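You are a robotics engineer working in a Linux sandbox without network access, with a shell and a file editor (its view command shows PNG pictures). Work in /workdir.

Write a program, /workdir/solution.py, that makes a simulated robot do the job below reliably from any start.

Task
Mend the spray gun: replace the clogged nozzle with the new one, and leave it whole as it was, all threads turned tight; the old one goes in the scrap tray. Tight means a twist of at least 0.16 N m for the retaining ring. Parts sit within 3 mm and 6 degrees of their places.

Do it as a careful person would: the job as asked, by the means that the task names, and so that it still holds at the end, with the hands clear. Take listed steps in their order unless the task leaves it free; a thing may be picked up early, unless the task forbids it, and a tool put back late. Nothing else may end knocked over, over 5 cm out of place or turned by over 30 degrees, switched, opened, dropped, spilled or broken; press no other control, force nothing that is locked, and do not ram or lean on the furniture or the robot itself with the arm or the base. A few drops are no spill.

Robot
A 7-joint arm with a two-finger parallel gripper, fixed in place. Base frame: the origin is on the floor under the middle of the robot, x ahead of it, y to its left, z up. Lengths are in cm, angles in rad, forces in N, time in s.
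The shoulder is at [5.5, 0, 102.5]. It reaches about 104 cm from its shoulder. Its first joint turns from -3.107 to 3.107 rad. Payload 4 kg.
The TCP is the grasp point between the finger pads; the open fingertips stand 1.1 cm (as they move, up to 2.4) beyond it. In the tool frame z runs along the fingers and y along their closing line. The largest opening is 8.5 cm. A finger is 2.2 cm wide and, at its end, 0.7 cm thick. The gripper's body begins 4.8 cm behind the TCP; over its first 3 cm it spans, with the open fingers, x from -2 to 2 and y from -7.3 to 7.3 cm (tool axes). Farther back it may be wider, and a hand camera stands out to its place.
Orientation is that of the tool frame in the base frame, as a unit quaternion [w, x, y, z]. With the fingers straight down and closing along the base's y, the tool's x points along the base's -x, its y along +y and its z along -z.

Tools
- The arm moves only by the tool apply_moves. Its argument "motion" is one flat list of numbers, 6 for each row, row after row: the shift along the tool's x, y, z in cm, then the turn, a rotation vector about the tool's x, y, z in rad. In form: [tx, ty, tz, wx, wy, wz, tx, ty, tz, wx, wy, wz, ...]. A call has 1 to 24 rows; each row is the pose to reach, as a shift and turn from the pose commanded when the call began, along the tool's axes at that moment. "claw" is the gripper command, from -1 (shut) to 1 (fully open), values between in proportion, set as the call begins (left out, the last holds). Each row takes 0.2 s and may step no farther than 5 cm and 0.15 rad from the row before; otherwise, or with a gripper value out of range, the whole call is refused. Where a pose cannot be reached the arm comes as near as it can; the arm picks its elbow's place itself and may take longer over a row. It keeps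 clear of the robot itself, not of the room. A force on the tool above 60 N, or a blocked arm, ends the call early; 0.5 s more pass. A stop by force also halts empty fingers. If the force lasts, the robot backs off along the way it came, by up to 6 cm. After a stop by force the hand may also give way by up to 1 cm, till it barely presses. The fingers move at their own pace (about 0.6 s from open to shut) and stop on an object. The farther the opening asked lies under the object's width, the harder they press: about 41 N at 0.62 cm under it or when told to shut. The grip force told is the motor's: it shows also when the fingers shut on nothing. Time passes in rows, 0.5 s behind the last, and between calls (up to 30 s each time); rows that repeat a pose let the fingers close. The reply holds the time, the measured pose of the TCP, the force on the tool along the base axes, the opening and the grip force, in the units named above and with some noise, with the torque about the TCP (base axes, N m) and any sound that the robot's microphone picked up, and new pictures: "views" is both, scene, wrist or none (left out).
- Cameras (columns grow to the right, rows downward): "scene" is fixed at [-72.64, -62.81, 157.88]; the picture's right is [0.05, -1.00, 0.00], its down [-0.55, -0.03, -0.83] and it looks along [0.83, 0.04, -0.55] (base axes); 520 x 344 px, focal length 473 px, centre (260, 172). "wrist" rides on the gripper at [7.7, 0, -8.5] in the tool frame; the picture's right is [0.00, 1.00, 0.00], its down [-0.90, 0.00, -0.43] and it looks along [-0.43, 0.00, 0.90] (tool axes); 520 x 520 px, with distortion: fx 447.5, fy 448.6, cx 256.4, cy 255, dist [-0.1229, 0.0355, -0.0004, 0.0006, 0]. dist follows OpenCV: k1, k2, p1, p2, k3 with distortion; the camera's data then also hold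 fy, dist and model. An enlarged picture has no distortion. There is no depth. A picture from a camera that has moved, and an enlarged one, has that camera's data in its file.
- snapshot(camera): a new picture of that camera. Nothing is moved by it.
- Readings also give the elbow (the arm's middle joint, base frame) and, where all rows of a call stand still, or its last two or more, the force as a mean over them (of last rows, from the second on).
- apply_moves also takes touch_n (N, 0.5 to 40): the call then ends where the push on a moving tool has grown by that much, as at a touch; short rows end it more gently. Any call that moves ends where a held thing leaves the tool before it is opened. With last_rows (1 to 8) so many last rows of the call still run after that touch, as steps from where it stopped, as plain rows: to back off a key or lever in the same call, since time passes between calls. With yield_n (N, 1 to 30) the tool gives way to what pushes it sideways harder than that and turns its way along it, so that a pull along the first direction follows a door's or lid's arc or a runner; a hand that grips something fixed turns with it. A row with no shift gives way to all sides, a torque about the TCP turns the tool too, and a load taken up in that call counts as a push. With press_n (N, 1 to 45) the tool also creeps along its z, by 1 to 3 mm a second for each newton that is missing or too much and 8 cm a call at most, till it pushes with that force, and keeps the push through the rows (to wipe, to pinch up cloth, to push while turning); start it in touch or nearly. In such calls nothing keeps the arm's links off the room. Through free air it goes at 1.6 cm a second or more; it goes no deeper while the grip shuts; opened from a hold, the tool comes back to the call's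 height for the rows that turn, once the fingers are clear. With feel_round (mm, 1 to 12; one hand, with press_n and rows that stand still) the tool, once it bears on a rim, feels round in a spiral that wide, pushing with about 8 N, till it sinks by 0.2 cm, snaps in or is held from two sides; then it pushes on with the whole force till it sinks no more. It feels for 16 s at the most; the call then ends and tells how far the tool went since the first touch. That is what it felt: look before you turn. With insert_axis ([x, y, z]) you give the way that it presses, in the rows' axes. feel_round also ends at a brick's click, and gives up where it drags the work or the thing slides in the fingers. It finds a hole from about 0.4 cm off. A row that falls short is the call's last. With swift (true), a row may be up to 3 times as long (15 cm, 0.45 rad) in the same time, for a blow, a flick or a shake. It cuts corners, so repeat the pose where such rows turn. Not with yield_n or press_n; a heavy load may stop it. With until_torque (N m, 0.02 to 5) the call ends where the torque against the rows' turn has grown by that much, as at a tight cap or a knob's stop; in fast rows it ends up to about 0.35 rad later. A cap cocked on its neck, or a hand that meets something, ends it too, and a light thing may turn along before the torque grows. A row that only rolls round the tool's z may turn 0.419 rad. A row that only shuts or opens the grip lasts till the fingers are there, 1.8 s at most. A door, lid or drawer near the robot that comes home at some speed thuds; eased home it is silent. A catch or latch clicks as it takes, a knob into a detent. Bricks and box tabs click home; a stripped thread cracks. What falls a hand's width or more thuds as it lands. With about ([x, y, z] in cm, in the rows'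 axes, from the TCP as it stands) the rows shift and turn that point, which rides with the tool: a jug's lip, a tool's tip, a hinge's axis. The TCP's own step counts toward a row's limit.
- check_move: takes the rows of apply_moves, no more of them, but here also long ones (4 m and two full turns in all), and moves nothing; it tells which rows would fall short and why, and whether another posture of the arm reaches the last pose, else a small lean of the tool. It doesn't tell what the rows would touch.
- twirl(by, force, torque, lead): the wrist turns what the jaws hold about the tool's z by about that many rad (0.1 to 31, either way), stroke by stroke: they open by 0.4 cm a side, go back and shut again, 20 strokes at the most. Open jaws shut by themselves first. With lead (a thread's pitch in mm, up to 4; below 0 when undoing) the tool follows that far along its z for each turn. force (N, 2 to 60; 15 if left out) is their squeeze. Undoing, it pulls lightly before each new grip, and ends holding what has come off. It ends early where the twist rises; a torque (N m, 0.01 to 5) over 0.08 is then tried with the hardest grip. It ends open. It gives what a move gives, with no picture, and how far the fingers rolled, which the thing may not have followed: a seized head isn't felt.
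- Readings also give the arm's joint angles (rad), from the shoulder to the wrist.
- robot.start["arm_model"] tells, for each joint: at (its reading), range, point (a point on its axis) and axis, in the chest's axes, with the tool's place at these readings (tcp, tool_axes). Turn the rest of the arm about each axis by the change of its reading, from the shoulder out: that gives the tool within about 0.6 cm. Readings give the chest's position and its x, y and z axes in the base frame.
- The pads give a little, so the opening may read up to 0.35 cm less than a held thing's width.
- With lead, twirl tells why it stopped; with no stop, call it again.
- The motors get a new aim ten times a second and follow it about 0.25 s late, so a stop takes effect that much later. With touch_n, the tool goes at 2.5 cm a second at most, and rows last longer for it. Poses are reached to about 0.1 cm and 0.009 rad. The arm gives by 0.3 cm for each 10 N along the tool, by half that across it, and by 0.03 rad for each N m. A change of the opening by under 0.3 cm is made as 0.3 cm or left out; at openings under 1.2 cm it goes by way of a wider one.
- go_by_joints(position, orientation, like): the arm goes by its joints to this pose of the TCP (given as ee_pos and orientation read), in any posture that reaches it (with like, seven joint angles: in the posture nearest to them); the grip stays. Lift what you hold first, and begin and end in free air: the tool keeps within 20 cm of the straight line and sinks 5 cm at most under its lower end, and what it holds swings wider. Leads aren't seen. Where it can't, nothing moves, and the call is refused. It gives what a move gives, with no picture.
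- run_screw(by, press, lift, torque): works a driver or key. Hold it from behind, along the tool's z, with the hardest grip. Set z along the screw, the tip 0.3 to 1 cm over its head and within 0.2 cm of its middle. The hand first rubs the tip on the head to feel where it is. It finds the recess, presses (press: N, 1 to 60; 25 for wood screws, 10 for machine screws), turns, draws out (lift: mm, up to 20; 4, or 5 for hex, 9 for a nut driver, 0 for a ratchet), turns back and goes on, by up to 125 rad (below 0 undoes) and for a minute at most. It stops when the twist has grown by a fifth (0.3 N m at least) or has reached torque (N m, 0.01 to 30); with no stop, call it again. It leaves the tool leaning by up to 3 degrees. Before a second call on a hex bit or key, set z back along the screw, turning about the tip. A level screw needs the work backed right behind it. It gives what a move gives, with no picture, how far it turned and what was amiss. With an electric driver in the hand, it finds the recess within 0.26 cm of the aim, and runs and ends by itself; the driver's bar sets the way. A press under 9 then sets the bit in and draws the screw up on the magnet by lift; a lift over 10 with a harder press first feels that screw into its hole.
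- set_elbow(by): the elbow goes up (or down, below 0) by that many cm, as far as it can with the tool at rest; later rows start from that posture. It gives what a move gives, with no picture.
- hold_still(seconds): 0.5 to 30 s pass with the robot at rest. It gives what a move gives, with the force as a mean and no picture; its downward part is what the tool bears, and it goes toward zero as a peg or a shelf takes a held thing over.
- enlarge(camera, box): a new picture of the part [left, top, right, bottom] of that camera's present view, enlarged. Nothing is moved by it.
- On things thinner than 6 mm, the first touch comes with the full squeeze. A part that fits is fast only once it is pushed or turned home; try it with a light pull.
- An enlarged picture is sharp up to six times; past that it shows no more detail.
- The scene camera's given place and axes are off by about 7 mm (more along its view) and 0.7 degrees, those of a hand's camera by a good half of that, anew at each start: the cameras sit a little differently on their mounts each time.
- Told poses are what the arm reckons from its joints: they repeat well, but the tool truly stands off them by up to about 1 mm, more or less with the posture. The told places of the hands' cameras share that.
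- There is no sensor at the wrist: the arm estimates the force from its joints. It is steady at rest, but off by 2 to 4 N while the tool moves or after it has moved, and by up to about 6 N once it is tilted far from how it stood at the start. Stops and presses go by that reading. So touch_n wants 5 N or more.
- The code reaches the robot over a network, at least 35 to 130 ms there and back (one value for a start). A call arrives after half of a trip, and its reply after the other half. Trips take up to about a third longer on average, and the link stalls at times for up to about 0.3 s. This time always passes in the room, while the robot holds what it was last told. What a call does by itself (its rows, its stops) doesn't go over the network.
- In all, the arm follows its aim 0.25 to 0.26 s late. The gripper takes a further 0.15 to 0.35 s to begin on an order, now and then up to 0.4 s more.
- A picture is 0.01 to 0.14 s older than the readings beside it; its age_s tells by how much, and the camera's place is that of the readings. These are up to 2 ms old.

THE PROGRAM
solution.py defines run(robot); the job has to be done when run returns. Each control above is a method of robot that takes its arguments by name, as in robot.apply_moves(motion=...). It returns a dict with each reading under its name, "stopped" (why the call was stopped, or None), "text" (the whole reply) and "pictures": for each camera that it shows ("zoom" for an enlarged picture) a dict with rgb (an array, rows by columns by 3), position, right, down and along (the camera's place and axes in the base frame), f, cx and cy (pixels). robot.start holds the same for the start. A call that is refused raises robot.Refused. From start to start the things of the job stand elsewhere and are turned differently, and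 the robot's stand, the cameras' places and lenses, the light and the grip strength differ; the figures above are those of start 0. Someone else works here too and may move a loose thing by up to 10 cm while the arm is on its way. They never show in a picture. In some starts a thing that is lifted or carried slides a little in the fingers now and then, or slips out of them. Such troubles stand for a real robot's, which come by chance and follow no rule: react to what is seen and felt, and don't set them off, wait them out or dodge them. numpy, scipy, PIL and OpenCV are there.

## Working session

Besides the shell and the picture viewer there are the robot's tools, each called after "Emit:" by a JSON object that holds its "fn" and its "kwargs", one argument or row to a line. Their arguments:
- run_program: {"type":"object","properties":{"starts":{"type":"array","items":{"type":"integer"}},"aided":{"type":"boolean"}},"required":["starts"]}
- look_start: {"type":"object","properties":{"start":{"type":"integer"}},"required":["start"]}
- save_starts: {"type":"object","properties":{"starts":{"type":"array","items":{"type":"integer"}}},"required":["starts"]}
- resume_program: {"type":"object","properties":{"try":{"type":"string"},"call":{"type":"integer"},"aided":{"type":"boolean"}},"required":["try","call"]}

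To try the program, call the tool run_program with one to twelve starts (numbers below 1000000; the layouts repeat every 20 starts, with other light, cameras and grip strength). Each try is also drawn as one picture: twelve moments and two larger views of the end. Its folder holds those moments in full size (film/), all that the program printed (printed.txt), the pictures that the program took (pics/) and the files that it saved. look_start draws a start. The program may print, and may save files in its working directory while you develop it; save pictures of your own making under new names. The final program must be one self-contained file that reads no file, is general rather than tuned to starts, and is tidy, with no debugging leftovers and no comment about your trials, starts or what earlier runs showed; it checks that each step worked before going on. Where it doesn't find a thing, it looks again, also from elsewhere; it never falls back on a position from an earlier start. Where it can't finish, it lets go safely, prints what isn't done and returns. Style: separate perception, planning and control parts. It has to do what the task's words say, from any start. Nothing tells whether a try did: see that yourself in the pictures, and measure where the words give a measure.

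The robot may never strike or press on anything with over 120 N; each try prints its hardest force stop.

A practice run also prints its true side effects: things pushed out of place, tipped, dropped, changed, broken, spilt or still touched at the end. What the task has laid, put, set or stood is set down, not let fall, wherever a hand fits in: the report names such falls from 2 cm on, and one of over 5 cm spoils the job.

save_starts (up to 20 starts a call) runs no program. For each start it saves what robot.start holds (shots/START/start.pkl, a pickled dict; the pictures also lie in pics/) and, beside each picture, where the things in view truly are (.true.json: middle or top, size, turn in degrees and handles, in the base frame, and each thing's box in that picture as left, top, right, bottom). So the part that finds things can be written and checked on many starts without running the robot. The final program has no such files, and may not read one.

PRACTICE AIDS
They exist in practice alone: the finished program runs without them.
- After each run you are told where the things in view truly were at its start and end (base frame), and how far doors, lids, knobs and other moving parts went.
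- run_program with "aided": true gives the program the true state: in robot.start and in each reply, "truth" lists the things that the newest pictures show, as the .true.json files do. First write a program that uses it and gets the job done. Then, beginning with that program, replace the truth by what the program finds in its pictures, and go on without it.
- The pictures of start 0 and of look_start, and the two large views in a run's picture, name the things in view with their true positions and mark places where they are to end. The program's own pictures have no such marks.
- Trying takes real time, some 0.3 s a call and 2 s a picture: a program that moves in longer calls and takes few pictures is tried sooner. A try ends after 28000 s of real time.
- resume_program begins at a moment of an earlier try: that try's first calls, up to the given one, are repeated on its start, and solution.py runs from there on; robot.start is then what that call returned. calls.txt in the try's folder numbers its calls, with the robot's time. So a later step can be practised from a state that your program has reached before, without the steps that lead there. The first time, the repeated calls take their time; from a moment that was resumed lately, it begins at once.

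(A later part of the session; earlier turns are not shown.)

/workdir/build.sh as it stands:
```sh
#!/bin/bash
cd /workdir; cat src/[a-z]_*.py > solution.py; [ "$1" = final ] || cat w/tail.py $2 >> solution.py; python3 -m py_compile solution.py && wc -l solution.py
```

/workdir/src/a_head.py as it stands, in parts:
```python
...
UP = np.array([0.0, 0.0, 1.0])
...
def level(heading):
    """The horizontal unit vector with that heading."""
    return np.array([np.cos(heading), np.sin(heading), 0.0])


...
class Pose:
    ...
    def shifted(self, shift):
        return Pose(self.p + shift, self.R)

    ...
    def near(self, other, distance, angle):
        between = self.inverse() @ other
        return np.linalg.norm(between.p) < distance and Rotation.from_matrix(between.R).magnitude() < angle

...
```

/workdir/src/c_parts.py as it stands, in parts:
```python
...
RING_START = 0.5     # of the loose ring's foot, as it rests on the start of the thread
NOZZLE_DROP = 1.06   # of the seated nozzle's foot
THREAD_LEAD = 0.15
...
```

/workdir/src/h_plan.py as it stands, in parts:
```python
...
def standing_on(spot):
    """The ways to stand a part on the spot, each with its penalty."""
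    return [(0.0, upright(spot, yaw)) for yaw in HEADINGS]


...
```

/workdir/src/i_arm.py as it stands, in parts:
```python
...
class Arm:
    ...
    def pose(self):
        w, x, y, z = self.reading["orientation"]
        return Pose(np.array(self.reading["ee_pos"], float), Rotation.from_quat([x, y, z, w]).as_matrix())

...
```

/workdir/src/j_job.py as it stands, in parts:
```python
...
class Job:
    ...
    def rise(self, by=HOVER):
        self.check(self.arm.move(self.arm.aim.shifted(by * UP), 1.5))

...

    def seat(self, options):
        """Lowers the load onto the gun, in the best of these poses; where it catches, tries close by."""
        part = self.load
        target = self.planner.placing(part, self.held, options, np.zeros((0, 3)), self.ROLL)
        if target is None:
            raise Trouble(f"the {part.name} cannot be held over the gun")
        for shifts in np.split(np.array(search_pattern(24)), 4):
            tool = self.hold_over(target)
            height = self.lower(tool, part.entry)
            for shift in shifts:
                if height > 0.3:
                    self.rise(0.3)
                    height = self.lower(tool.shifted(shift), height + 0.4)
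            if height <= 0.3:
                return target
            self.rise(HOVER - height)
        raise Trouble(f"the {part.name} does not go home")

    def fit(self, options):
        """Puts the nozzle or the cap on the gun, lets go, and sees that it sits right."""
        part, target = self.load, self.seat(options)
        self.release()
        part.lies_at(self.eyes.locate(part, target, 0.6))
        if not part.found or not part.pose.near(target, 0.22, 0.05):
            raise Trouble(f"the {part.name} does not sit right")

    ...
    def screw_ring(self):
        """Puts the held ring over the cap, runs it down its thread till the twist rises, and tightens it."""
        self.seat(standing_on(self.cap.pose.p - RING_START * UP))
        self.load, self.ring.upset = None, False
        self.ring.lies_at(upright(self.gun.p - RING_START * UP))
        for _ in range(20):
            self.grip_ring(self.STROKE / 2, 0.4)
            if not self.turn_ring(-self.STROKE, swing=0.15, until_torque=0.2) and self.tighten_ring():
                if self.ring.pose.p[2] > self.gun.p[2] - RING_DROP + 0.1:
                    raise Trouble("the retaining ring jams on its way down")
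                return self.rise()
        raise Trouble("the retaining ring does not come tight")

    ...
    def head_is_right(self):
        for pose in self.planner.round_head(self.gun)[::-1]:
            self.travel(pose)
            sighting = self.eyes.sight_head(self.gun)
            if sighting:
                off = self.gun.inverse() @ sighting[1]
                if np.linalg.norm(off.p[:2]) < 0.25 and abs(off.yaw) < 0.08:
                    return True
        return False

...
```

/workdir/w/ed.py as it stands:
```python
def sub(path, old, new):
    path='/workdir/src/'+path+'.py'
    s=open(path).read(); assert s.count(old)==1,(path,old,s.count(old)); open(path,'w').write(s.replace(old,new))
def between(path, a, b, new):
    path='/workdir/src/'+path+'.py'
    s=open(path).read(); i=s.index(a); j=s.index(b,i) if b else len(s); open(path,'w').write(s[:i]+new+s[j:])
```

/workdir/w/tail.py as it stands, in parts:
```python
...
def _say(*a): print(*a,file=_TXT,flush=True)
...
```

Emit:
{"fn": "run_program", "kwargs": {
  "starts": [130,131,132,133,134,135,136,137,138,139,140,143],
  "aided": true
}}

```text
start 130: the program ran to its end; ended at 570 s after 367 calls; force stops 0; side effects: none; picture: runs/029_start130/film.png
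truly, at the start (base frame, cm): new nozzle middle [17.7, -55.7, 75.7], turned 168.0 degrees; air cap middle [23.3, -61.5, 84.4], turned -135.0 degrees; retaining ring middle [23.3, -61.5, 82.5], turned -135.0 degrees; scrap tray top [10.6, -74.2, 74.4], turned -135.0 degrees; masking cap middle [43.8, -31.2, 76.6], turned -135.0 degrees; masking cap middle [48.8, -31.1, 76.6], turned -135.0 degrees; masking cap middle [48.9, -26.1, 76.6], turned -135.0 degrees; medium masking plug middle [50.8, -36.8, 76.1], turned -135.0 degrees; medium masking plug middle [54.5, -33.2, 76.1], turned -135.0 degrees
truly, at the end (base frame, cm): new nozzle middle [23.3, -61.6, 83.2], turned 107.0 degrees; air cap middle [23.4, -61.6, 84.4], turned -132.0 degrees; retaining ring middle [23.3, -61.5, 82.5], turned 80.0 degrees; clogged nozzle middle [12.4, -72.6, 76.1], turned 32.0 degrees; scrap tray top [10.6, -74.3, 74.4], turned -135.0 degrees; leaflet middle [31.7, -81.3, 87.3], turned -132.0 degrees; scrap tray middle [10.6, -74.3, 75.5], turned -135.0 degrees; masking cap middle [43.8, -31.2, 76.6], turned -135.0 degrees; medium masking plug middle [50.8, -36.8, 76.1], turned -135.0 degrees; masking cap middle [48.8, -31.1, 76.6], turned -135.0 degrees
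Done: the gun has its new nozzle and is tight; the clogged nozzle is in the scrap tray.

start 131: the program ran to its end; ended at 475 s after 273 calls; force stops 0; side effects: none; picture: runs/029_start131/film.png
truly, at the start (base frame, cm): new nozzle middle [36.0, -44.9, 75.7], turned 0.0 degrees; air cap middle [26.9, -43.8, 84.4], turned -135.0 degrees; retaining ring middle [26.9, -43.8, 82.5], turned -135.0 degrees; scrap tray top [14.1, -56.6, 74.4], turned -135.0 degrees; scrap tray middle [14.1, -56.6, 75.5], turned -135.0 degrees
truly, at the end (base frame, cm): new nozzle middle [26.9, -43.8, 83.2], turned 89.0 degrees; air cap middle [26.9, -43.8, 84.4], turned -139.0 degrees; retaining ring middle [26.9, -43.8, 82.5], turned 116.0 degrees; clogged nozzle middle [15.8, -54.9, 76.1], turned -159.0 degrees; scrap tray top [14.1, -56.6, 74.4], turned -135.0 degrees; leaflet middle [42.6, -56.4, 87.3], turned -136.0 degrees; scrap tray middle [14.1, -56.6, 75.5], turned -135.0 degrees; medium masking plug middle [54.4, -19.2, 76.1], turned -135.0 degrees
Done: the gun has its new nozzle and is tight; the clogged nozzle is in the scrap tray.

start 132: the program ran to its end; ended at 655 s after 445 calls; force stops 0; side effects: none; picture: runs/029_start132/film.png
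truly, at the start (base frame, cm): new nozzle middle [26.9, -39.4, 75.7], turned 135.0 degrees; air cap middle [26.9, -50.9, 84.4], turned -135.0 degrees; retaining ring middle [26.9, -50.9, 82.5], turned -135.0 degrees; scrap tray top [14.1, -63.6, 74.4], turned -135.0 degrees; scrap tray middle [14.1, -63.6, 75.5], turned -135.0 degrees
truly, at the end (base frame, cm): new nozzle middle [26.8, -50.9, 83.2], turned 95.0 degrees; air cap middle [26.8, -51.0, 84.4], turned -135.0 degrees; retaining ring middle [26.9, -50.9, 82.5], turned 116.0 degrees; clogged nozzle middle [15.8, -62.0, 76.1], turned -149.0 degrees; scrap tray top [14.1, -63.6, 74.4], turned -135.0 degrees; leaflet middle [39.2, -67.2, 87.3], turned -130.0 degrees; scrap tray middle [14.1, -63.6, 75.5], turned -135.0 degrees; masking cap middle [47.3, -20.6, 76.6], turned -135.0 degrees; medium masking plug middle [54.4, -26.2, 76.1], turned -135.0 degrees
Done: the gun has its new nozzle and is tight; the clogged nozzle is in the scrap tray.

start 133: the program ran to its end; ended at 499 s after 280 calls; force stops 0; side effects: none; picture: runs/029_start133/film.png
truly, at the start (base frame, cm): new nozzle middle [27.3, -40.9, 75.7], turned 45.0 degrees; air cap middle [26.9, -58.0, 84.4], turned -135.0 degrees; retaining ring middle [26.9, -58.0, 82.5], turned -135.0 degrees; scrap tray top [14.1, -70.7, 74.4], turned -135.0 degrees; masking cap middle [47.3, -27.6, 76.6], turned -135.0 degrees; masking cap middle [52.3, -27.6, 76.6], turned -135.0 degrees; masking cap middle [52.4, -22.6, 76.6], turned -135.0 degrees
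truly, at the end (base frame, cm): new nozzle middle [26.9, -58.0, 83.2], turned 46.0 degrees; air cap middle [26.8, -58.0, 84.4], turned -135.0 degrees; retaining ring middle [26.9, -58.0, 82.5], turned -103.0 degrees; clogged nozzle middle [15.9, -69.0, 76.1], turned -152.0 degrees; scrap tray top [14.1, -70.7, 74.4], turned -135.0 degrees; leaflet middle [50.0, -65.0, 87.3], turned -130.0 degrees; scrap tray middle [14.1, -70.7, 75.5], turned -135.0 degrees; masking cap middle [47.3, -27.6, 76.6], turned -135.0 degrees; medium masking plug middle [54.4, -33.3, 76.1], turned -135.0 degrees; masking cap middle [52.3, -27.6, 76.6], turned -135.0 degrees
Done: the gun has its new nozzle and is tight; the clogged nozzle is in the scrap tray.

start 134: the program ran to its end; ended at 612 s after 359 calls; force stops 0; side effects: none; picture: runs/029_start134/film.png
truly, at the start (base frame, cm): new nozzle middle [31.2, -30.7, 75.7], turned 111.0 degrees; air cap middle [30.4, -47.4, 84.4], turned -135.0 degrees; retaining ring middle [30.4, -47.4, 82.5], turned -135.0 degrees; scrap tray top [17.7, -60.1, 74.4], turned -135.0 degrees; scrap tray middle [17.7, -60.1, 75.5], turned -135.0 degrees; leaflet middle [43.1, -61.2, 87.3], turned -141.0 degrees
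truly, at the end (base frame, cm): new nozzle middle [30.4, -47.4, 83.2], turned 69.0 degrees; air cap middle [30.5, -47.4, 84.4], turned -134.0 degrees; retaining ring middle [30.4, -47.4, 82.5], turned 116.0 degrees; clogged nozzle middle [19.5, -59.4, 76.1], turned -110.0 degrees; scrap tray top [17.7, -60.1, 74.4], turned -135.0 degrees; leaflet middle [43.1, -61.2, 87.3], turned -141.0 degrees; scrap tray middle [17.7, -60.1, 75.5], turned -135.0 degrees; masking cap middle [50.8, -17.1, 76.6], turned -135.0 degrees; medium masking plug middle [57.9, -22.7, 76.1], turned -135.0 degrees; masking cap middle [55.9, -17.0, 76.6], turned -135.0 degrees
Mishap: the new nozzle slipped out of the fingers.
Mishap: the new nozzle slipped out of the fingers.
Done: the gun has its new nozzle and is tight; the clogged nozzle is in the scrap tray.

start 135: the program ran to its end; ended at 534 s after 321 calls; force stops 0; side effects: none; picture: runs/029_start135/film.png
truly, at the start (base frame, cm): new nozzle middle [19.8, -27.9, 75.7], turned -87.0 degrees; air cap middle [26.9, -36.8, 84.4], turned -135.0 degrees; retaining ring middle [26.9, -36.8, 82.5], turned -135.0 degrees; scrap tray top [14.1, -49.5, 74.4], turned -135.0 degrees; scrap tray middle [14.1, -49.5, 75.5], turned -135.0 degrees
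truly, at the end (base frame, cm): new nozzle middle [26.9, -36.8, 83.2], turned -97.0 degrees; air cap middle [26.9, -36.8, 84.4], turned -135.0 degrees; retaining ring middle [26.9, -36.8, 82.5], turned -15.0 degrees; clogged nozzle middle [15.8, -47.8, 76.1], turned -160.0 degrees; scrap tray top [14.1, -49.5, 74.4], turned -135.0 degrees; leaflet middle [41.2, -52.4, 87.3], turned -131.0 degrees; scrap tray middle [14.1, -49.5, 75.5], turned -135.0 degrees; medium masking plug middle [54.4, -12.1, 76.1], turned -135.0 degrees
Mishap: the air cap slipped out of the fingers.
Done: the gun has its new nozzle and is tight; the clogged nozzle is in the scrap tray.

start 136: the program ran to its end; ended at 568 s after 349 calls; force stops 0; side effects: none; picture: runs/029_start136/film.png
truly, at the start (base frame, cm): new nozzle middle [30.9, -47.1, 75.7], turned 28.0 degrees; air cap middle [23.3, -40.3, 84.4], turned -135.0 degrees; retaining ring middle [23.3, -40.3, 82.5], turned -135.0 degrees; scrap tray top [10.6, -53.0, 74.4], turned -135.0 degrees; scrap tray middle [10.6, -53.0, 75.5], turned -135.0 degrees
truly, at the end (base frame, cm): new nozzle middle [23.3, -40.3, 83.2], turned 117.0 degrees; air cap middle [23.3, -40.3, 84.4], turned -135.0 degrees; retaining ring middle [23.3, -40.3, 82.5], turned 118.0 degrees; clogged nozzle middle [12.3, -51.4, 76.1], turned -159.0 degrees; scrap tray top [10.6, -53.0, 74.4], turned -135.0 degrees; leaflet middle [41.4, -54.9, 87.3], turned -134.0 degrees; scrap tray middle [10.6, -53.0, 75.5], turned -135.0 degrees
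Done: the gun has its new nozzle and is tight; the clogged nozzle is in the scrap tray.

start 137: the program ran to its end; ended at 572 s after 369 calls; force stops 0; side effects: none; picture: runs/029_start137/film.png
truly, at the start (base frame, cm): new nozzle middle [41.0, -39.2, 75.7], turned 71.0 degrees; air cap middle [30.4, -47.4, 84.4], turned -135.0 degrees; retaining ring middle [30.4, -47.4, 82.5], turned -135.0 degrees; scrap tray top [17.7, -60.1, 74.4], turned -135.0 degrees; masking cap middle [50.8, -17.0, 76.6], turned -135.0 degrees; masking cap middle [55.9, -17.0, 76.6], turned -135.0 degrees; masking cap middle [55.9, -12.0, 76.6], turned -135.0 degrees; medium masking plug middle [57.9, -22.7, 76.1], turned -135.0 degrees; medium masking plug middle [61.6, -19.0, 76.1], turned -135.0 degrees; large masking plug middle [63.3, -24.4, 76.1], turned -135.0 degrees
truly, at the end (base frame, cm): new nozzle middle [30.4, -47.3, 83.2], turned 1.0 degrees; air cap middle [30.4, -47.3, 84.4], turned -135.0 degrees; retaining ring middle [30.4, -47.4, 82.5], turned 114.0 degrees; clogged nozzle middle [19.4, -58.4, 76.1], turned -159.0 degrees; scrap tray top [17.7, -60.1, 74.4], turned -135.0 degrees; leaflet middle [42.9, -68.0, 87.3], turned -136.0 degrees; scrap tray middle [17.7, -60.1, 75.5], turned -135.0 degrees; masking cap middle [50.8, -17.0, 76.6], turned -135.0 degrees; medium masking plug middle [57.9, -22.7, 76.1], turned -135.0 degrees; masking cap middle [55.9, -17.0, 76.6], turned -135.0 degrees
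Done: the gun has its new nozzle and is tight; the clogged nozzle is in the scrap tray.

start 138: the program ran to its end; ended at 635 s after 382 calls; force stops 0; side effects: none; picture: runs/029_start138/film.png
truly, at the start (base frame, cm): new nozzle middle [7.2, -54.3, 75.7], turned -129.0 degrees; air cap middle [16.3, -54.5, 84.4], turned -135.0 degrees; retaining ring middle [16.3, -54.5, 82.5], turned -135.0 degrees; scrap tray top [3.5, -67.2, 74.4], turned -135.0 degrees; masking cap middle [36.7, -24.1, 76.6], turned -135.0 degrees; leaflet middle [30.6, -66.8, 87.3], turned -141.0 degrees; masking cap middle [41.7, -24.1, 76.6], turned -135.0 degrees; medium masking plug middle [43.8, -29.8, 76.1], turned -135.0 degrees
truly, at the end (base frame, cm): new nozzle middle [16.3, -54.4, 83.2], turned -58.0 degrees; air cap middle [16.3, -54.4, 84.4], turned -136.0 degrees; retaining ring middle [16.3, -54.5, 82.5], turned -62.0 degrees; clogged nozzle middle [5.2, -65.5, 76.1], turned -150.0 degrees; scrap tray top [3.5, -67.2, 74.4], turned -135.0 degrees; leaflet middle [30.6, -66.8, 87.3], turned -141.0 degrees; scrap tray middle [3.5, -67.2, 75.5], turned -135.0 degrees; masking cap middle [36.7, -24.1, 76.6], turned -135.0 degrees; medium masking plug middle [43.8, -29.8, 76.1], turned -135.0 degrees; masking cap middle [41.7, -24.1, 76.6], turned -135.0 degrees
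Mishap: the clogged nozzle slipped out of the fingers.
Mishap: the air cap slipped out of the fingers.
Done: the gun has its new nozzle and is tight; the clogged nozzle is in the scrap tray.

start 139: the program ran to its end; ended at 522 s after 290 calls; force stops 0; side effects: none; picture: runs/029_start139/film.png
truly, at the start (base frame, cm): new nozzle middle [20.1, -72.1, 75.7], turned 146.0 degrees; air cap middle [23.3, -54.5, 84.4], turned -135.0 degrees; retaining ring middle [23.3, -54.5, 82.5], turned -135.0 degrees; scrap tray top [10.6, -67.2, 74.4], turned -135.0 degrees; masking cap middle [43.8, -24.1, 76.6], turned -135.0 degrees; masking cap middle [48.8, -24.1, 76.6], turned -135.0 degrees; medium masking plug middle [50.8, -29.8, 76.1], turned -135.0 degrees; masking cap middle [48.9, -19.0, 76.6], turned -135.0 degrees; leaflet middle [46.6, -61.7, 87.3], turned -139.0 degrees; medium masking plug middle [54.5, -26.1, 76.1], turned -135.0 degrees; large masking plug middle [56.2, -31.5, 76.1], turned -135.0 degrees
truly, at the end (base frame, cm): new nozzle middle [23.3, -54.5, 83.2], turned 113.0 degrees; air cap middle [23.3, -54.5, 84.4], turned -135.0 degrees; retaining ring middle [23.3, -54.5, 82.5], turned -104.0 degrees; clogged nozzle middle [11.2, -65.6, 76.1], turned -98.0 degrees; scrap tray top [10.6, -67.2, 74.4], turned -135.0 degrees; leaflet middle [46.6, -61.7, 87.3], turned -139.0 degrees; scrap tray middle [10.6, -67.2, 75.5], turned -135.0 degrees; masking cap middle [43.8, -24.1, 76.6], turned -135.0 degrees; medium masking plug middle [50.8, -29.8, 76.1], turned -135.0 degrees; masking cap middle [48.8, -24.1, 76.6], turned -135.0 degrees
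Mishap: the air cap slipped out of the fingers.
Done: the gun has its new nozzle and is tight; the clogged nozzle is in the scrap tray.

start 140: the program ran to its end; ended at 687 s after 407 calls; force stops 0; side effects: none; picture: runs/029_start140/film.png
truly, at the start (base frame, cm): new nozzle middle [39.1, -49.7, 75.7], turned 118.0 degrees; air cap middle [30.4, -61.5, 84.4], turned -135.0 degrees; retaining ring middle [30.4, -61.5, 82.5], turned -135.0 degrees; scrap tray top [17.7, -74.2, 74.4], turned -135.0 degrees; masking cap middle [50.8, -31.2, 76.6], turned -135.0 degrees; masking cap middle [55.9, -31.1, 76.6], turned -135.0 degrees
truly, at the end (base frame, cm): new nozzle middle [30.4, -61.6, 83.2], turned 79.0 degrees; air cap middle [30.4, -61.6, 84.4], turned -134.0 degrees; retaining ring middle [30.4, -61.5, 82.5], turned -94.0 degrees; clogged nozzle middle [19.4, -72.6, 76.1], turned -146.0 degrees; scrap tray top [17.7, -74.3, 74.4], turned -135.0 degrees; leaflet middle [37.4, -80.5, 87.3], turned -135.0 degrees; scrap tray middle [17.7, -74.3, 75.5], turned -135.0 degrees; masking cap middle [50.8, -31.2, 76.6], turned -135.0 degrees; medium masking plug middle [57.9, -36.9, 76.1], turned -135.0 degrees; masking cap middle [55.9, -31.1, 76.6], turned -135.0 degrees
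Mishap: the air cap slipped out of the fingers.
Mishap: the air cap slipped out of the fingers.
Mishap: the air cap slipped out of the fingers.
Done: the gun has its new nozzle and is tight; the clogged nozzle is in the scrap tray.

start 143: the program ran to its end; ended at 600 s after 308 calls; force stops 0; side effects: none; picture: runs/029_start143/film.png
truly, at the start (base frame, cm): new nozzle middle [26.1, -33.0, 75.7], turned 165.0 degrees; air cap middle [30.4, -40.3, 84.4], turned -135.0 degrees; retaining ring middle [30.4, -40.3, 82.5], turned -135.0 degrees; scrap tray top [17.7, -53.0, 74.4], turned -135.0 degrees; scrap tray middle [17.7, -53.0, 75.5], turned -135.0 degrees
truly, at the end (base frame, cm): new nozzle middle [30.4, -40.3, 83.2], turned 116.0 degrees; air cap middle [30.4, -40.3, 84.4], turned -136.0 degrees; retaining ring middle [30.4, -40.3, 82.5], turned -170.0 degrees; clogged nozzle middle [19.4, -51.3, 76.1], turned -160.0 degrees; scrap tray top [17.7, -53.0, 74.4], turned -135.0 degrees; leaflet middle [39.3, -61.9, 87.3], turned -129.0 degrees; scrap tray middle [17.7, -53.0, 75.5], turned -135.0 degrees; masking cap middle [50.8, -10.0, 76.6], turned -135.0 degrees; medium masking plug middle [57.9, -15.6, 76.1], turned -135.0 degrees; masking cap middle [55.9, -9.9, 76.6], turned -135.0 degrees
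Mishap: the air cap slipped out of the fingers.
Mishap: the retaining ring slipped out of the fingers.
Done: the gun has its new nozzle and is tight; the clogged nozzle is in the scrap tray.
```

```bash
cd /workdir && for s in 130 131; do echo == $s; grep -n "GUN\|FIT \['CAP'\]\|FIT \['HEAD'\]\|HELD air\|truth air cap\|LOWER\|TIGHT" runs/029_start$s/trace.txt | awk '{k=$0; sub(/^[0-9]+:/,"",k); if(k!=p)print; p=k}' | tail -32 | cut -c1-150; done
```

```text
== 130
168:        truth air cap [23.3, -61.5, 84.4] -135.0 0
171:     FIT ['CAP'] 0.88 p=[23.19, -61.64, 82.65] axis=[-0.003, 0.006, 1.0] yaw=44.5
180:        truth air cap [10.3, -60.5, 80.2] -140.0 0
182:     FIT ['CAP'] 0.89 p=[10.17, -60.59, 78.51] axis=[0.0, 0.005, 1.0] yaw=39.7
183:     HELD air cap p=[0.02, 0.06, 3.13] axis=[-0.004, -0.002, -1.0] yaw=-164.6 change [-0.0, 0.09, -0.05] 0.3 -0.1
187:        truth air cap [10.4, -60.6, 80.2] -140.0 0
194:     LOWER air cap 0.01
202:        truth air cap [10.4, -60.6, 75.8] -140.0 0
232:     LOWER clogged nozzle -0.01
239:        truth air cap [10.4, -60.6, 75.8] -140.0 0
260:     LOWER new nozzle -0.17
265:        truth air cap [10.4, -60.6, 75.8] -140.0 0
277:     FIT ['CAP'] 0.88 p=[10.21, -60.68, 74.04] axis=[-0.002, 0.006, 1.0] yaw=39.8
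286:        truth air cap [23.4, -61.5, 88.9] -134.0 0
289:     FIT ['CAP'] 0.91 p=[23.23, -61.59, 87.1] axis=[0.001, 0.011, 1.0] yaw=44.8
290:     HELD air cap p=[-0.05, 0.05, 3.25] axis=[-0.014, 0.007, -1.0] yaw=-160.3 change [-0.06, 0.07, 0.02] 0.7 0.1
297:     LOWER air cap -0.05
302:        truth air cap [23.4, -61.5, 84.4] -132.0 0
305:     FIT ['CAP'] 0.92 p=[23.24, -61.63, 82.65] axis=[-0.003, 0.005, 1.0] yaw=47.5
311:        truth air cap [23.4, -61.5, 84.4] -132.0 0
332:     LOWER retaining ring 1.59
337:     LOWER retaining ring 0.01
366:     TIGHT False 0.03 0.66
396:     TIGHT False -0.01 0.76
420:     TIGHT False 0.03 0.77
444:     TIGHT False 0.11 0.82
473:     TIGHT False 0.02 0.91
497:     TIGHT False 0.02 0.93
514:     TIGHT False 0.35 0.93
523:     TIGHT True 0.48 0.93
530:        truth air cap [23.4, -61.6, 84.4] -132.0 0
533:     FIT ['HEAD'] 0.7 p=[23.19, -61.59, 82.71] axis=[0.002, -0.003, 1.0] yaw=47.5
== 131
184:        truth air cap [32.9, -33.8, 80.2] -100.0 0
186:     FIT ['CAP'] 0.91 p=[32.9, -33.97, 78.49] axis=[0.001, 0.0, 1.0] yaw=79.4
187:     HELD air cap p=[0.04, -0.02, 3.12] axis=[-0.003, 0.001, -1.0] yaw=-154.6 change [0.02, -0.01, 0.02] 0.2 -0.4
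191:        truth air cap [32.9, -33.8, 80.2] -99.0 0
199:     LOWER air cap -0.01
207:        truth air cap [32.8, -33.8, 75.8] -99.0 0
234:     LOWER clogged nozzle 0.04
242:        truth air cap [32.8, -33.8, 75.8] -99.0 0
263:     LOWER new nozzle -0.11
268:        truth air cap [32.8, -33.8, 75.8] -99.0 0
280:     FIT ['CAP'] 0.88 p=[32.8, -33.97, 74.05] axis=[-0.001, 0.004, 1.0] yaw=80.8
289:        truth air cap [26.9, -43.8, 88.9] -135.0 0
292:     FIT ['CAP'] 0.89 p=[26.85, -43.98, 87.14] axis=[0.005, 0.01, 1.0] yaw=44.3
293:     HELD air cap p=[-0.09, -0.07, 3.2] axis=[-0.007, -0.002, -1.0] yaw=-161.2 change [-0.05, -0.03, -0.01] 0.4 -0.2
298:     LOWER air cap 0.04
303:        truth air cap [26.8, -43.8, 84.4] -135.0 0
306:     FIT ['CAP'] 0.91 p=[26.83, -43.97, 82.63] axis=[0.0, 0.002, 1.0] yaw=44.7
312:        truth air cap [26.8, -43.8, 84.4] -135.0 0
333:     LOWER retaining ring 1.48
338:     LOWER retaining ring 1.22
342:     LOWER retaining ring 1.57
346:     LOWER retaining ring 1.74
354:     LOWER retaining ring 1.15
358:     LOWER retaining ring 1.1
362:     LOWER retaining ring 0.68
369:        truth air cap [26.8, -43.7, 84.4] -139.0 0
378:     LOWER retaining ring 1.7
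382:     LOWER retaining ring 1.68
390:     LOWER retaining ring 0.08
438:     TIGHT True 0.48 0.93
444:        truth air cap [26.9, -43.8, 84.4] -139.0 0
447:     FIT ['HEAD'] 0.65 p=[26.81, -43.94, 82.83] axis=[0.003, 0.001, 1.0] yaw=42.0
```

```bash
cd /workdir && grep GUN runs/029_start131/trace.txt; sed -n 312,445p runs/029_start131/trace.txt | grep -v "truth \(clog\|new\)" | sed 's/close_gun\/carry\///; s/take\///; s/screw_ring\///; s/; the commanded.*//' | cut -c1-200 | grep -v "survey/overlook" | head -100
```

```text
     GUN p=[26.87, -43.98, 82.64] axis=[0.0, 0.0, 1.0] yaw=44.7 mount [-0.22 -0.07 -0.41]
        truth air cap [26.8, -43.8, 84.4] -135.0 0
        truth retaining ring [18.8, -36.8, 74.8] 20.0 0
     FIT ['RING'] 0.72 p=[18.84, -36.98, 74.09] axis=[0.003, -0.001, 1.0] yaw=-20.3
169 t=293.3 pick apply_moves 2  [18.85, -37.0, 81.05] [0.5, -0.4, 2.0] 0.12 5.88 0.1  
170 t=296.0 pick apply_moves 11 {'touch_n': 7.0} [18.81, -37.0, 76.6] [1.5, -1.0, 1.4] 0.01 5.88 0.2  
171 t=297.9 pick apply_moves 1 {'claw': -0.12} [18.82, -37.0, 76.6] [-0.3, -0.2, 1.2] 0.08 4.44 32.9  
172 t=300.7 pick apply_moves 11 {'touch_n': 20} [18.87, -36.99, 81.14] [-0.6, -0.6, -0.1] 0.07 4.44 33.1  
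173 t=302.2 seat/hold_over/travel apply_moves 4  [18.8, -37.03, 89.09] [0.6, -1.8, -1.3] 0.08 4.44 32.7  
174 t=305.7 seat/hold_over/travel apply_moves 15  [26.88, -44.03, 91.11] [-0.3, 0.7, 0.6] 0.08 4.44 33.0  
175 t=306.7 seat/hold_over/travel apply_moves 2  [26.88, -44.01, 89.1] [1.5, -0.1, -1.1] -0.02 4.44 32.9  
176 t= seat/hold_over/in_hand/zoom enlarge  {'camera': 'wrist', 'box': [127, 204, 409, 485]} None None 0 None None  [('1.76 times; it has an f, cx and cy of its own', '')]
        truth air cap [26.8, -43.8, 84.4] -135.0 0
        truth retaining ring [26.9, -44.1, 87.3] 120.0 0
     FIT ['RING'] 0.77 p=[26.87, -44.23, 86.59] axis=[-0.001, 0.004, 1.0] yaw=80.0
     HELD retaining ring p=[0.21, -0.07, 2.51] axis=[-0.005, 0.004, -1.0] yaw=170.0 change [0.22, -0.1, 0.0] 0.4 -0.0
177 t=308.4 seat/hold_over apply_moves 2  [26.82, -43.8, 89.15] [1.6, -2.5, -0.8] -0.05 4.44 33.3  
178 t=309.8 seat/lower apply_moves 4 {'touch_n': 7.0} [26.85, -43.77, 87.85] [0.4, -1.6, 0.9] 0.14 4.44 32.6  
179 t=312.7 seat/lower apply_moves 16 {'touch_n': 7.0} [26.83, -43.76, 86.12] [0.1, -0.7, 2.3] 0.13 4.4 31.4 stopped in row 12: the force on the tool changed by as much as was asked
     LOWER retaining ring 1.48
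180 t=313.6 seat/rise apply_moves 2  [26.84, -43.79, 86.48] [0.1, 0.0, -1.8] 0.07 4.4 31.5  
181 t=314.6 seat/lower apply_moves 2 {'touch_n': 7.0} [26.82, -43.79, 86.59] [0.9, -0.2, -2.5] 0.01 4.4 31.8  
182 t=315.5 seat/lower apply_moves 2  [26.85, -43.71, 86.55] [-0.4, -0.4, -0.6] -0.02 4.4 31.3  
183 t=317.4 seat/lower apply_moves 9 {'touch_n': 7.0} [26.8, -43.69, 85.86] [0.4, -0.1, 2.2] 0.11 4.4 31.0 stopped in row 7: the force on the tool changed by as much as was asked
     LOWER retaining ring 1.22
184 t=318.3 seat/rise apply_moves 2  [26.81, -43.69, 86.17] [-0.8, -0.4, 0.6] 0.08 4.4 31.6  
185 t=319.3 seat/lower apply_moves 2 {'touch_n': 7.0} [26.89, -43.8, 86.28] [0.3, -0.3, -0.8] 0.05 4.4 31.7  
186 t=320.7 seat/lower apply_moves 8 {'touch_n': 7.0} [26.88, -43.9, 86.21] [1.8, 0.5, 0.5] 0.12 4.4 31.3 stopped in row 4: the force on the tool changed by as much as was asked
     LOWER retaining ring 1.57
187 t=321.6 seat/rise apply_moves 2  [26.88, -43.88, 86.52] [0.6, 0.3, -0.7] -0.02 4.4 31.6  
188 t=322.6 seat/lower apply_moves 2 {'touch_n': 7.0} [26.91, -43.68, 86.61] [-0.4, -1.5, -0.9] 0.04 4.4 31.4  
189 t=323.9 seat/lower apply_moves 9 {'touch_n': 7.0} [26.8, -43.67, 86.38] [1.1, -1.1, 0.0] 0.09 4.4 31.3 stopped in row 4: the force on the tool changed by as much as was asked
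     LOWER retaining ring 1.74
190 t=324.9 seat/rise apply_moves 2  [26.82, -43.69, 86.71] [0.1, -0.8, -0.5] 0.07 4.4 31.6  
191 t=325.8 seat/lower apply_moves 2 {'touch_n': 7.0} [26.79, -43.73, 86.8] [0.9, -0.3, -0.4] 0.02 4.4 31.7  
192 t=326.8 seat/lower apply_moves 2  [26.79, -43.73, 86.79] [1.1, -0.3, -0.4] 0.02 4.4 31.4  
193 t=327.7 seat/lower apply_moves 2  [26.74, -43.85, 86.78] [1.3, 0.2, -0.2] 0.01 4.4 31.8  
194 t=328.7 seat/lower apply_moves 2  [26.74, -43.85, 86.79] [1.1, 0.0, -0.1] 0.02 4.4 31.9  
195 t=329.6 seat/lower apply_moves 2  [26.78, -43.73, 86.79] [0.4, 0.3, 1.8] -0.04 4.4 31.3  
196 t=332.0 seat/lower apply_moves 10 {'touch_n': 7.0} [26.77, -43.79, 85.79] [0.6, 0.4, 1.7] 0.09 4.4 31.1 stopped in row 9: the force on the tool changed by as much as was asked
     LOWER retaining ring 1.15
197 t=332.9 seat/rise apply_moves 2  [26.75, -43.74, 86.1] [0.1, -0.3, -0.6] 0.07 4.4 31.7  
198 t=333.9 seat/lower apply_moves 2 {'touch_n': 7.0} [26.91, -43.84, 86.21] [0.3, -1.0, 0.7] 0.06 4.4 30.7  
199 t=335.6 seat/lower apply_moves 7 {'touch_n': 7.0} [26.91, -43.76, 85.74] [0.5, 0.6, 1.0] 0.12 4.4 31.4 stopped in row 6: the force on the tool changed by as much as was asked
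     LOWER retaining ring 1.1
200 t=336.5 seat/rise apply_moves 2  [26.91, -43.77, 86.07] [0.3, -0.3, -0.5] 0.07 4.4 31.3  
201 t=337.5 seat/lower apply_moves 2 {'touch_n': 7.0} [26.81, -43.61, 86.17] [-0.1, -0.9, 0.1] 0.03 4.4 31.9  
202 t=339.3 seat/lower apply_moves 7 {'touch_n': 7.0} [26.82, -43.64, 85.32] [1.0, -1.6, 2.2] 0.11 4.4 30.9 stopped in row 7: the force on the tool changed by as much as was asked
     LOWER retaining ring 0.68
203 t=340.7 seat/rise apply_moves 4  [26.84, -43.64, 89.12] [-0.3, -0.4, -0.1] 0.0 4.4 31.5  
204 t=341.6 seat/hold_over/travel apply_moves 2  [26.82, -43.62, 91.16] [-0.8, -1.0, -1.1] -0.02 4.4 31.2  
205 t=342.6 seat/hold_over/travel apply_moves 2  [26.78, -43.71, 91.14] [1.3, -1.4, -1.0] -0.05 4.4 31.3  
206 t=343.5 seat/hold_over/travel apply_moves 2  [26.86, -43.7, 89.14] [-1.0, 0.8, 0.0] 0.04 4.4 31.6  
207 t= seat/hold_over/in_hand/zoom enlarge  {'camera': 'wrist', 'box': [123, 197, 406, 480]} None None 0 None None  [('1.76 times; it has an f, cx and cy of its own', '')]
        truth air cap [26.8, -43.7, 84.4] -139.0 0
        truth retaining ring [26.8, -43.8, 87.4] 117.0 5
     FIT ['RING'] 0.76 p=[26.86, -43.87, 86.7] axis=[-0.032, -0.066, 0.997] yaw=80.1
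     HELD retaining ring p=[0.16, -0.06, 2.44] axis=[0.072, 0.009, -0.997] yaw=170.0 change [-0.05, 0.01, -0.07] 4.4 0.0
208 t=345.2 seat/hold_over apply_moves 2  [26.95, -43.57, 89.15] [0.0, -0.5, -0.5] 0.08 4.4 31.2  
209 t=346.6 seat/lower apply_moves 4 {'touch_n': 7.0} [26.9, -43.58, 87.8] [-0.5, -2.5, 1.4] 0.02 4.4 31.4  
210 t=347.5 seat/lower apply_moves 2  [26.91, -43.59, 87.83] [-0.4, -2.2, 1.3] 0.02 4.4 31.6  
211 t=350.3 seat/lower apply_moves 16 {'touch_n': 7.0} [26.93, -43.67, 86.26] [0.9, 0.5, 1.5] 0.12 4.4 31.5 stopped in row 11: the force on the tool changed by as much as was asked
     LOWER retaining ring 1.7
212 t=351.2 seat/rise apply_moves 2  [26.93, -43.69, 86.55] [0.4, -0.4, -0.4] 0.03 4.4 31.2  
213 t=352.2 seat/lower apply_moves 2 {'touch_n': 7.0} [26.81, -43.74, 86.65] [0.5, -0.1, 0.0] 0.0 4.4 30.9  
214 t=353.9 seat/lower apply_moves 10 {'touch_n': 7.0} [26.81, -43.81, 86.24] [0.3, -1.0, 1.8] 0.03 4.4 31.4 stopped in row 6: the force on the tool changed by as much as was asked
     LOWER retaining ring 1.68
215 t=354.8 seat/rise apply_moves 2  [26.84, -43.75, 86.58] [-0.2, 0.4, -2.2] -0.02 4.4 31.6  
216 t=355.8 seat/lower apply_moves 2 {'touch_n': 7.0} [27.12, -43.5, 86.64] [-0.4, 0.0, -0.1] 0.02 4.4 31.3  
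217 t=356.7 seat/lower apply_moves 2  [26.98, -43.61, 86.63] [-1.0, -0.2, -0.8] 0.07 4.4 31.2  
218 t=357.6 seat/lower apply_moves 2  [27.15, -43.51, 86.63] [-0.4, -1.4, -1.3] 0.06 4.4 31.1  
219 t=358.6 seat/lower apply_moves 2  [27.01, -43.58, 86.62] [0.1, -0.6, -0.7] 0.07 4.4 31.1  
220 t=361.1 seat/lower apply_moves 10 {'touch_n': 7.0} [26.98, -43.67, 84.95] [-0.2, -0.2, 2.8] 0.03 4.4 31.3  
221 t=363.7 seat/lower apply_moves 12 {'touch_n': 7.0} [26.95, -43.65, 84.64] [1.1, -0.5, 1.4] 0.1 4.4 31.3 stopped in row 9: the force on the tool changed by as much as was asked
     LOWER retaining ring 0.08
222 t=364.9 grip_ring apply_moves 1 {'claw': 0.38} [27.02, -43.69, 84.64] [1.6, -0.5, 0.1] 0.07 5.88 0.0  
223 t=369.4 grip_ring apply_moves 20  [26.95, -44.0, 84.59] [0.5, 0.3, 0.7] 0.03 5.88 0.0  
224 t=370.6 grip_ring apply_moves 1 {'claw': -0.04} [26.91, -43.89, 84.73] [-1.9, 3.5, 3.6] 0.0 4.51 19.6  
225 t=378.7 turn_ring apply_moves 22 {'until_torque': 0.2} [26.74, -43.97, 84.65] [-3.3, -2.1, 4.3] 0.08 4.51 19.5  
226 t=380.3 grip_ring apply_moves 1 {'claw': 0.38} [26.74, -43.96, 84.64] [0.7, -1.7, 0.8] 0.04 5.85 0.0  
227 t=384.8 grip_ring apply_moves 20  [26.95, -43.99, 84.61] [0.6, -0.2, 1.3] 0.0 5.85 0.1  
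228 t=386.6 grip_ring apply_moves 6  [26.96, -43.94, 84.56] [1.5, -1.6, -0.1] -0.04 5.85 0.0  
229 t=387.7 grip_ring apply_moves 1 {'claw': -0.04} [26.92, -43.86, 84.54] [0.4, 1.0, 0.7] 0.02 4.51 19.4  
230 t=394.2 turn_ring apply_moves 22 {'until_torque': 0.2} [26.7, -43.98, 84.49] [-3.1, -0.9, -0.2] 0.17 4.51 19.9  
231 t=395.8 grip_ring apply_moves 1 {'claw': 0.38} [26.71, -43.97, 84.49] [0.6, -1.1, -0.6] 0.13 5.85 0.0  
232 t=400.4 grip_ring apply_moves 20  [26.94, -44.01, 84.54] [0.6, -1.2, -0.4] 0.03 5.85 0.0  
233 t=402.1 grip_ring apply_moves 6  [26.88, -43.96, 84.48] [-0.1, -1.3, 0.6] 0.07 5.85 0.0  
234 t=403.3 grip_ring apply_moves 1 {'claw': -0.04} [26.94, -43.86, 84.52] [0.4, 0.2, 1.0] 0.06 4.51 19.4  
235 t=408.6 turn_ring apply_moves 22 {'until_torque': 0.2} [26.71, -43.99, 84.46] [-4.4, -0.9, 1.1] 0.1 4.51 19.3  
236 t=410.2 grip_ring apply_moves 1 {'claw': 0.38} [26.72, -43.99, 84.47] [0.0, -0.8, 0.8] 0.06 5.85 0.0  
237 t=414.7 grip_ring apply_moves 20  [26.85, -43.93, 84.39] [2.0, -0.5, -0.4] 0.02 5.85 0.2  
238 t=416.5 grip_ring apply_moves 6  [26.9, -44.0, 84.41] [1.5, -1.1, 0.5] 0.03 5.85 0.0  
239 t=417.6 grip_ring apply_moves 1 {'claw': -0.04} [26.87, -43.91, 84.44] [-2.1, 1.2, 1.4] 0.04 4.51 19.6  
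240 t=423.0 turn_ring apply_moves 22 {'until_torque': 0.2} [26.75, -43.96, 84.37] [-3.6, 0.8, 0.0] 0.11 4.51 19.1  
241 t=424.5 grip_ring apply_moves 1 {'claw': 0.38} [26.76, -43.96, 84.38] [0.6, -1.4, -0.4] 0.11 5.85 0.0  
242 t=429.1 grip_ring apply_moves 20  [26.92, -44.0, 84.35] [1.2, 0.8, 0.3] 0.0 5.85 0.0  
243 t=430.8 grip_ring apply_moves 6  [26.99, -44.01, 84.37] [0.9, 0.9, 0.8] 0.05 5.85 0.0  
244 t=431.8 grip_ring apply_moves 2  [26.9, -43.98, 84.38] [1.4, -0.4, 1.8] 0.09 5.85 0.0  
245 t=432.9 grip_ring apply_moves 1 {'claw': -0.04} [26.84, -43.9, 84.38] [0.7, -0.4, 0.9] 0.08 4.51 19.7  
246 t=438.3 turn_ring apply_moves 22 {'until_torque': 0.2} [26.77, -43.95, 84.3] [-1.9, -0.6, 0.3] 0.09 4.51 19.4  
247 t=439.4 grip_ring apply_moves 1 {'claw': 0.38} [26.86, -43.98, 84.31] [0.1, 0.0, 0.1] 0.16 5.85 0.1  
```

```bash
cd /workdir && for d in runs/028_* runs/029_*; do echo -n "$d: "; grep "LOWER" $d/trace.txt | awk '{printf "%s:%s ", substr($2,1,3), $NF}'; echo; done
```

```text
runs/028_start120: ret:0.62 ret:-0.0 air:0.03 clo:-0.05 ret:0.06 new:-0.02 new:0.03 new:-0.03 air:0.02 ret:0.03 
runs/028_start121: ret:0.06 air:0.06 clo:0.01 new:-0.09 air:0.04 ret:0.01 
runs/028_start122: ret:0.05 air:0.02 clo:0.03 new:-0.02 air:0.05 ret:0.03 
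runs/028_start123: ret:0.09 air:0.02 clo:0.02 new:0.67 new:-0.19 air:0.06 ret:0.05 
runs/028_start124: ret:0.04 air:-0.24 air:0.05 air:0.01 clo:-0.05 new:-0.11 air:-0.04 ret:0.1 
runs/028_start125: ret:0.06 air:0.02 clo:0.06 new:-0.1 air:0.07 ret:0.03 
runs/028_start126: ret:0.07 air:0.04 clo:-0.06 new:-0.15 air:0.03 ret:0.08 
runs/028_start127: ret:0.02 air:0.05 clo:0.04 new:-0.0 air:0.03 ret:0.04 
runs/028_start128: ret:0.11 air:0.02 clo:-0.03 new:-0.01 air:0.02 ret:0.05 
runs/028_start129: ret:0.08 air:0.05 clo:0.06 new:-0.08 air:0.01 ret:0.04 
runs/029_start130: ret:0.02 air:0.01 clo:-0.01 new:-0.17 air:-0.05 ret:1.59 ret:0.01 
runs/029_start131: ret:0.03 air:-0.01 clo:0.04 new:-0.11 air:0.04 ret:1.48 ret:1.22 ret:1.57 ret:1.74 ret:1.15 ret:1.1 ret:0.68 ret:1.7 ret:1.68 ret:0.08 
runs/029_start132: ret:0.04 air:0.0 clo:-0.11 new:-0.1 air:0.05 ret:0.08 
runs/029_start133: ret:0.09 air:0.03 clo:0.02 new:-0.03 air:0.03 ret:0.02 
runs/029_start134: ret:0.05 air:-0.01 clo:-0.04 new:-0.12 air:0.03 ret:1.64 ret:0.01 
runs/029_start135: ret:0.04 air:-0.01 clo:-0.03 new:-0.12 air:-0.0 ret:0.06 
runs/029_start136: ret:0.05 air:0.06 clo:-0.06 new:-0.07 air:0.03 ret:0.05 
runs/029_start137: ret:0.07 air:0.04 clo:-0.04 new:-0.05 air:0.02 ret:0.05 
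runs/029_start138: ret:0.02 air:0.01 clo:0.06 new:0.01 air:0.03 ret:1.61 ret:1.62 ret:1.63 ret:0.02 
runs/029_start139: ret:0.09 air:0.04 clo:-0.14 new:-0.19 air:0.05 ret:0.02 
runs/029_start140: ret:0.05 air:0.05 clo:0.07 new:-0.1 air:0.0 ret:0.06 
runs/029_start143: ret:0.09 air:-0.29 air:0.05 air:0.01 clo:0.02 new:-0.21 air:0.03 ret:-0.01 
```

```bash
cd /workdir/w && python3 - <<'EOF'
from ed import *
sub('j_job','''    def seat(self, options):
        """Lowers the load onto the gun, in the best of these poses; where it catches, tries close by."""''','''    def seat(self, options, within=0.3):
        """Lowers the load to within that height of the best of these poses; where it catches, tries close by."""''')
sub('j_job','''                if height > 0.3:
                    self.rise(0.3)''','''                if height > within:
                    self.rise(0.3)''')
sub('j_job','if height <= 0.3:','if height <= within:')
sub('j_job','self.seat(standing_on(self.cap.pose.p - RING_START * UP))','self.seat(standing_on(self.cap.pose.p - RING_START * UP), within=RING_GUIDED)')
sub('c_parts','NOZZLE_DROP = 1.06 ','RING_GUIDED = 1.8    # above that rest, the cap already guides the ring and lets it slide down\nNOZZLE_DROP = 1.06 ')
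sub('j_job','not part.pose.near(target, 0.22, 0.05)','not part.pose.near(target, 0.22, 0.04)')
sub('j_job','abs(off.yaw) < 0.08','abs(off.yaw) < 0.07')
EOF
cat > x_ring.py <<'EOF'

# harness: ring aimed off-centre; first head check fails on odd starts
_seat=Job.seat
_rng=np.random.default_rng()
def _seat2(self, options, **k):
    if self.load is self.ring:
        off=_rng.uniform(0.12,0.25)*level(_rng.uniform(0,7)); _say('     OFFSET',np.round(off,2))
        options=[(c,p.shifted(off)) for c,p in options]
    return _seat(self, options, **k)
Job.seat=_seat2
_hir=Job.head_is_right; _n=[0]
def _hir2(self):
    ok=_hir(self); _n[0]+=1; _say('     HEADCHECK',ok)
    return ok and _n[0]>1
Job.head_is_right=_hir2
EOF
cd /workdir && ./build.sh dev w/x_ring.py
```

```text
1627 solution.py
```

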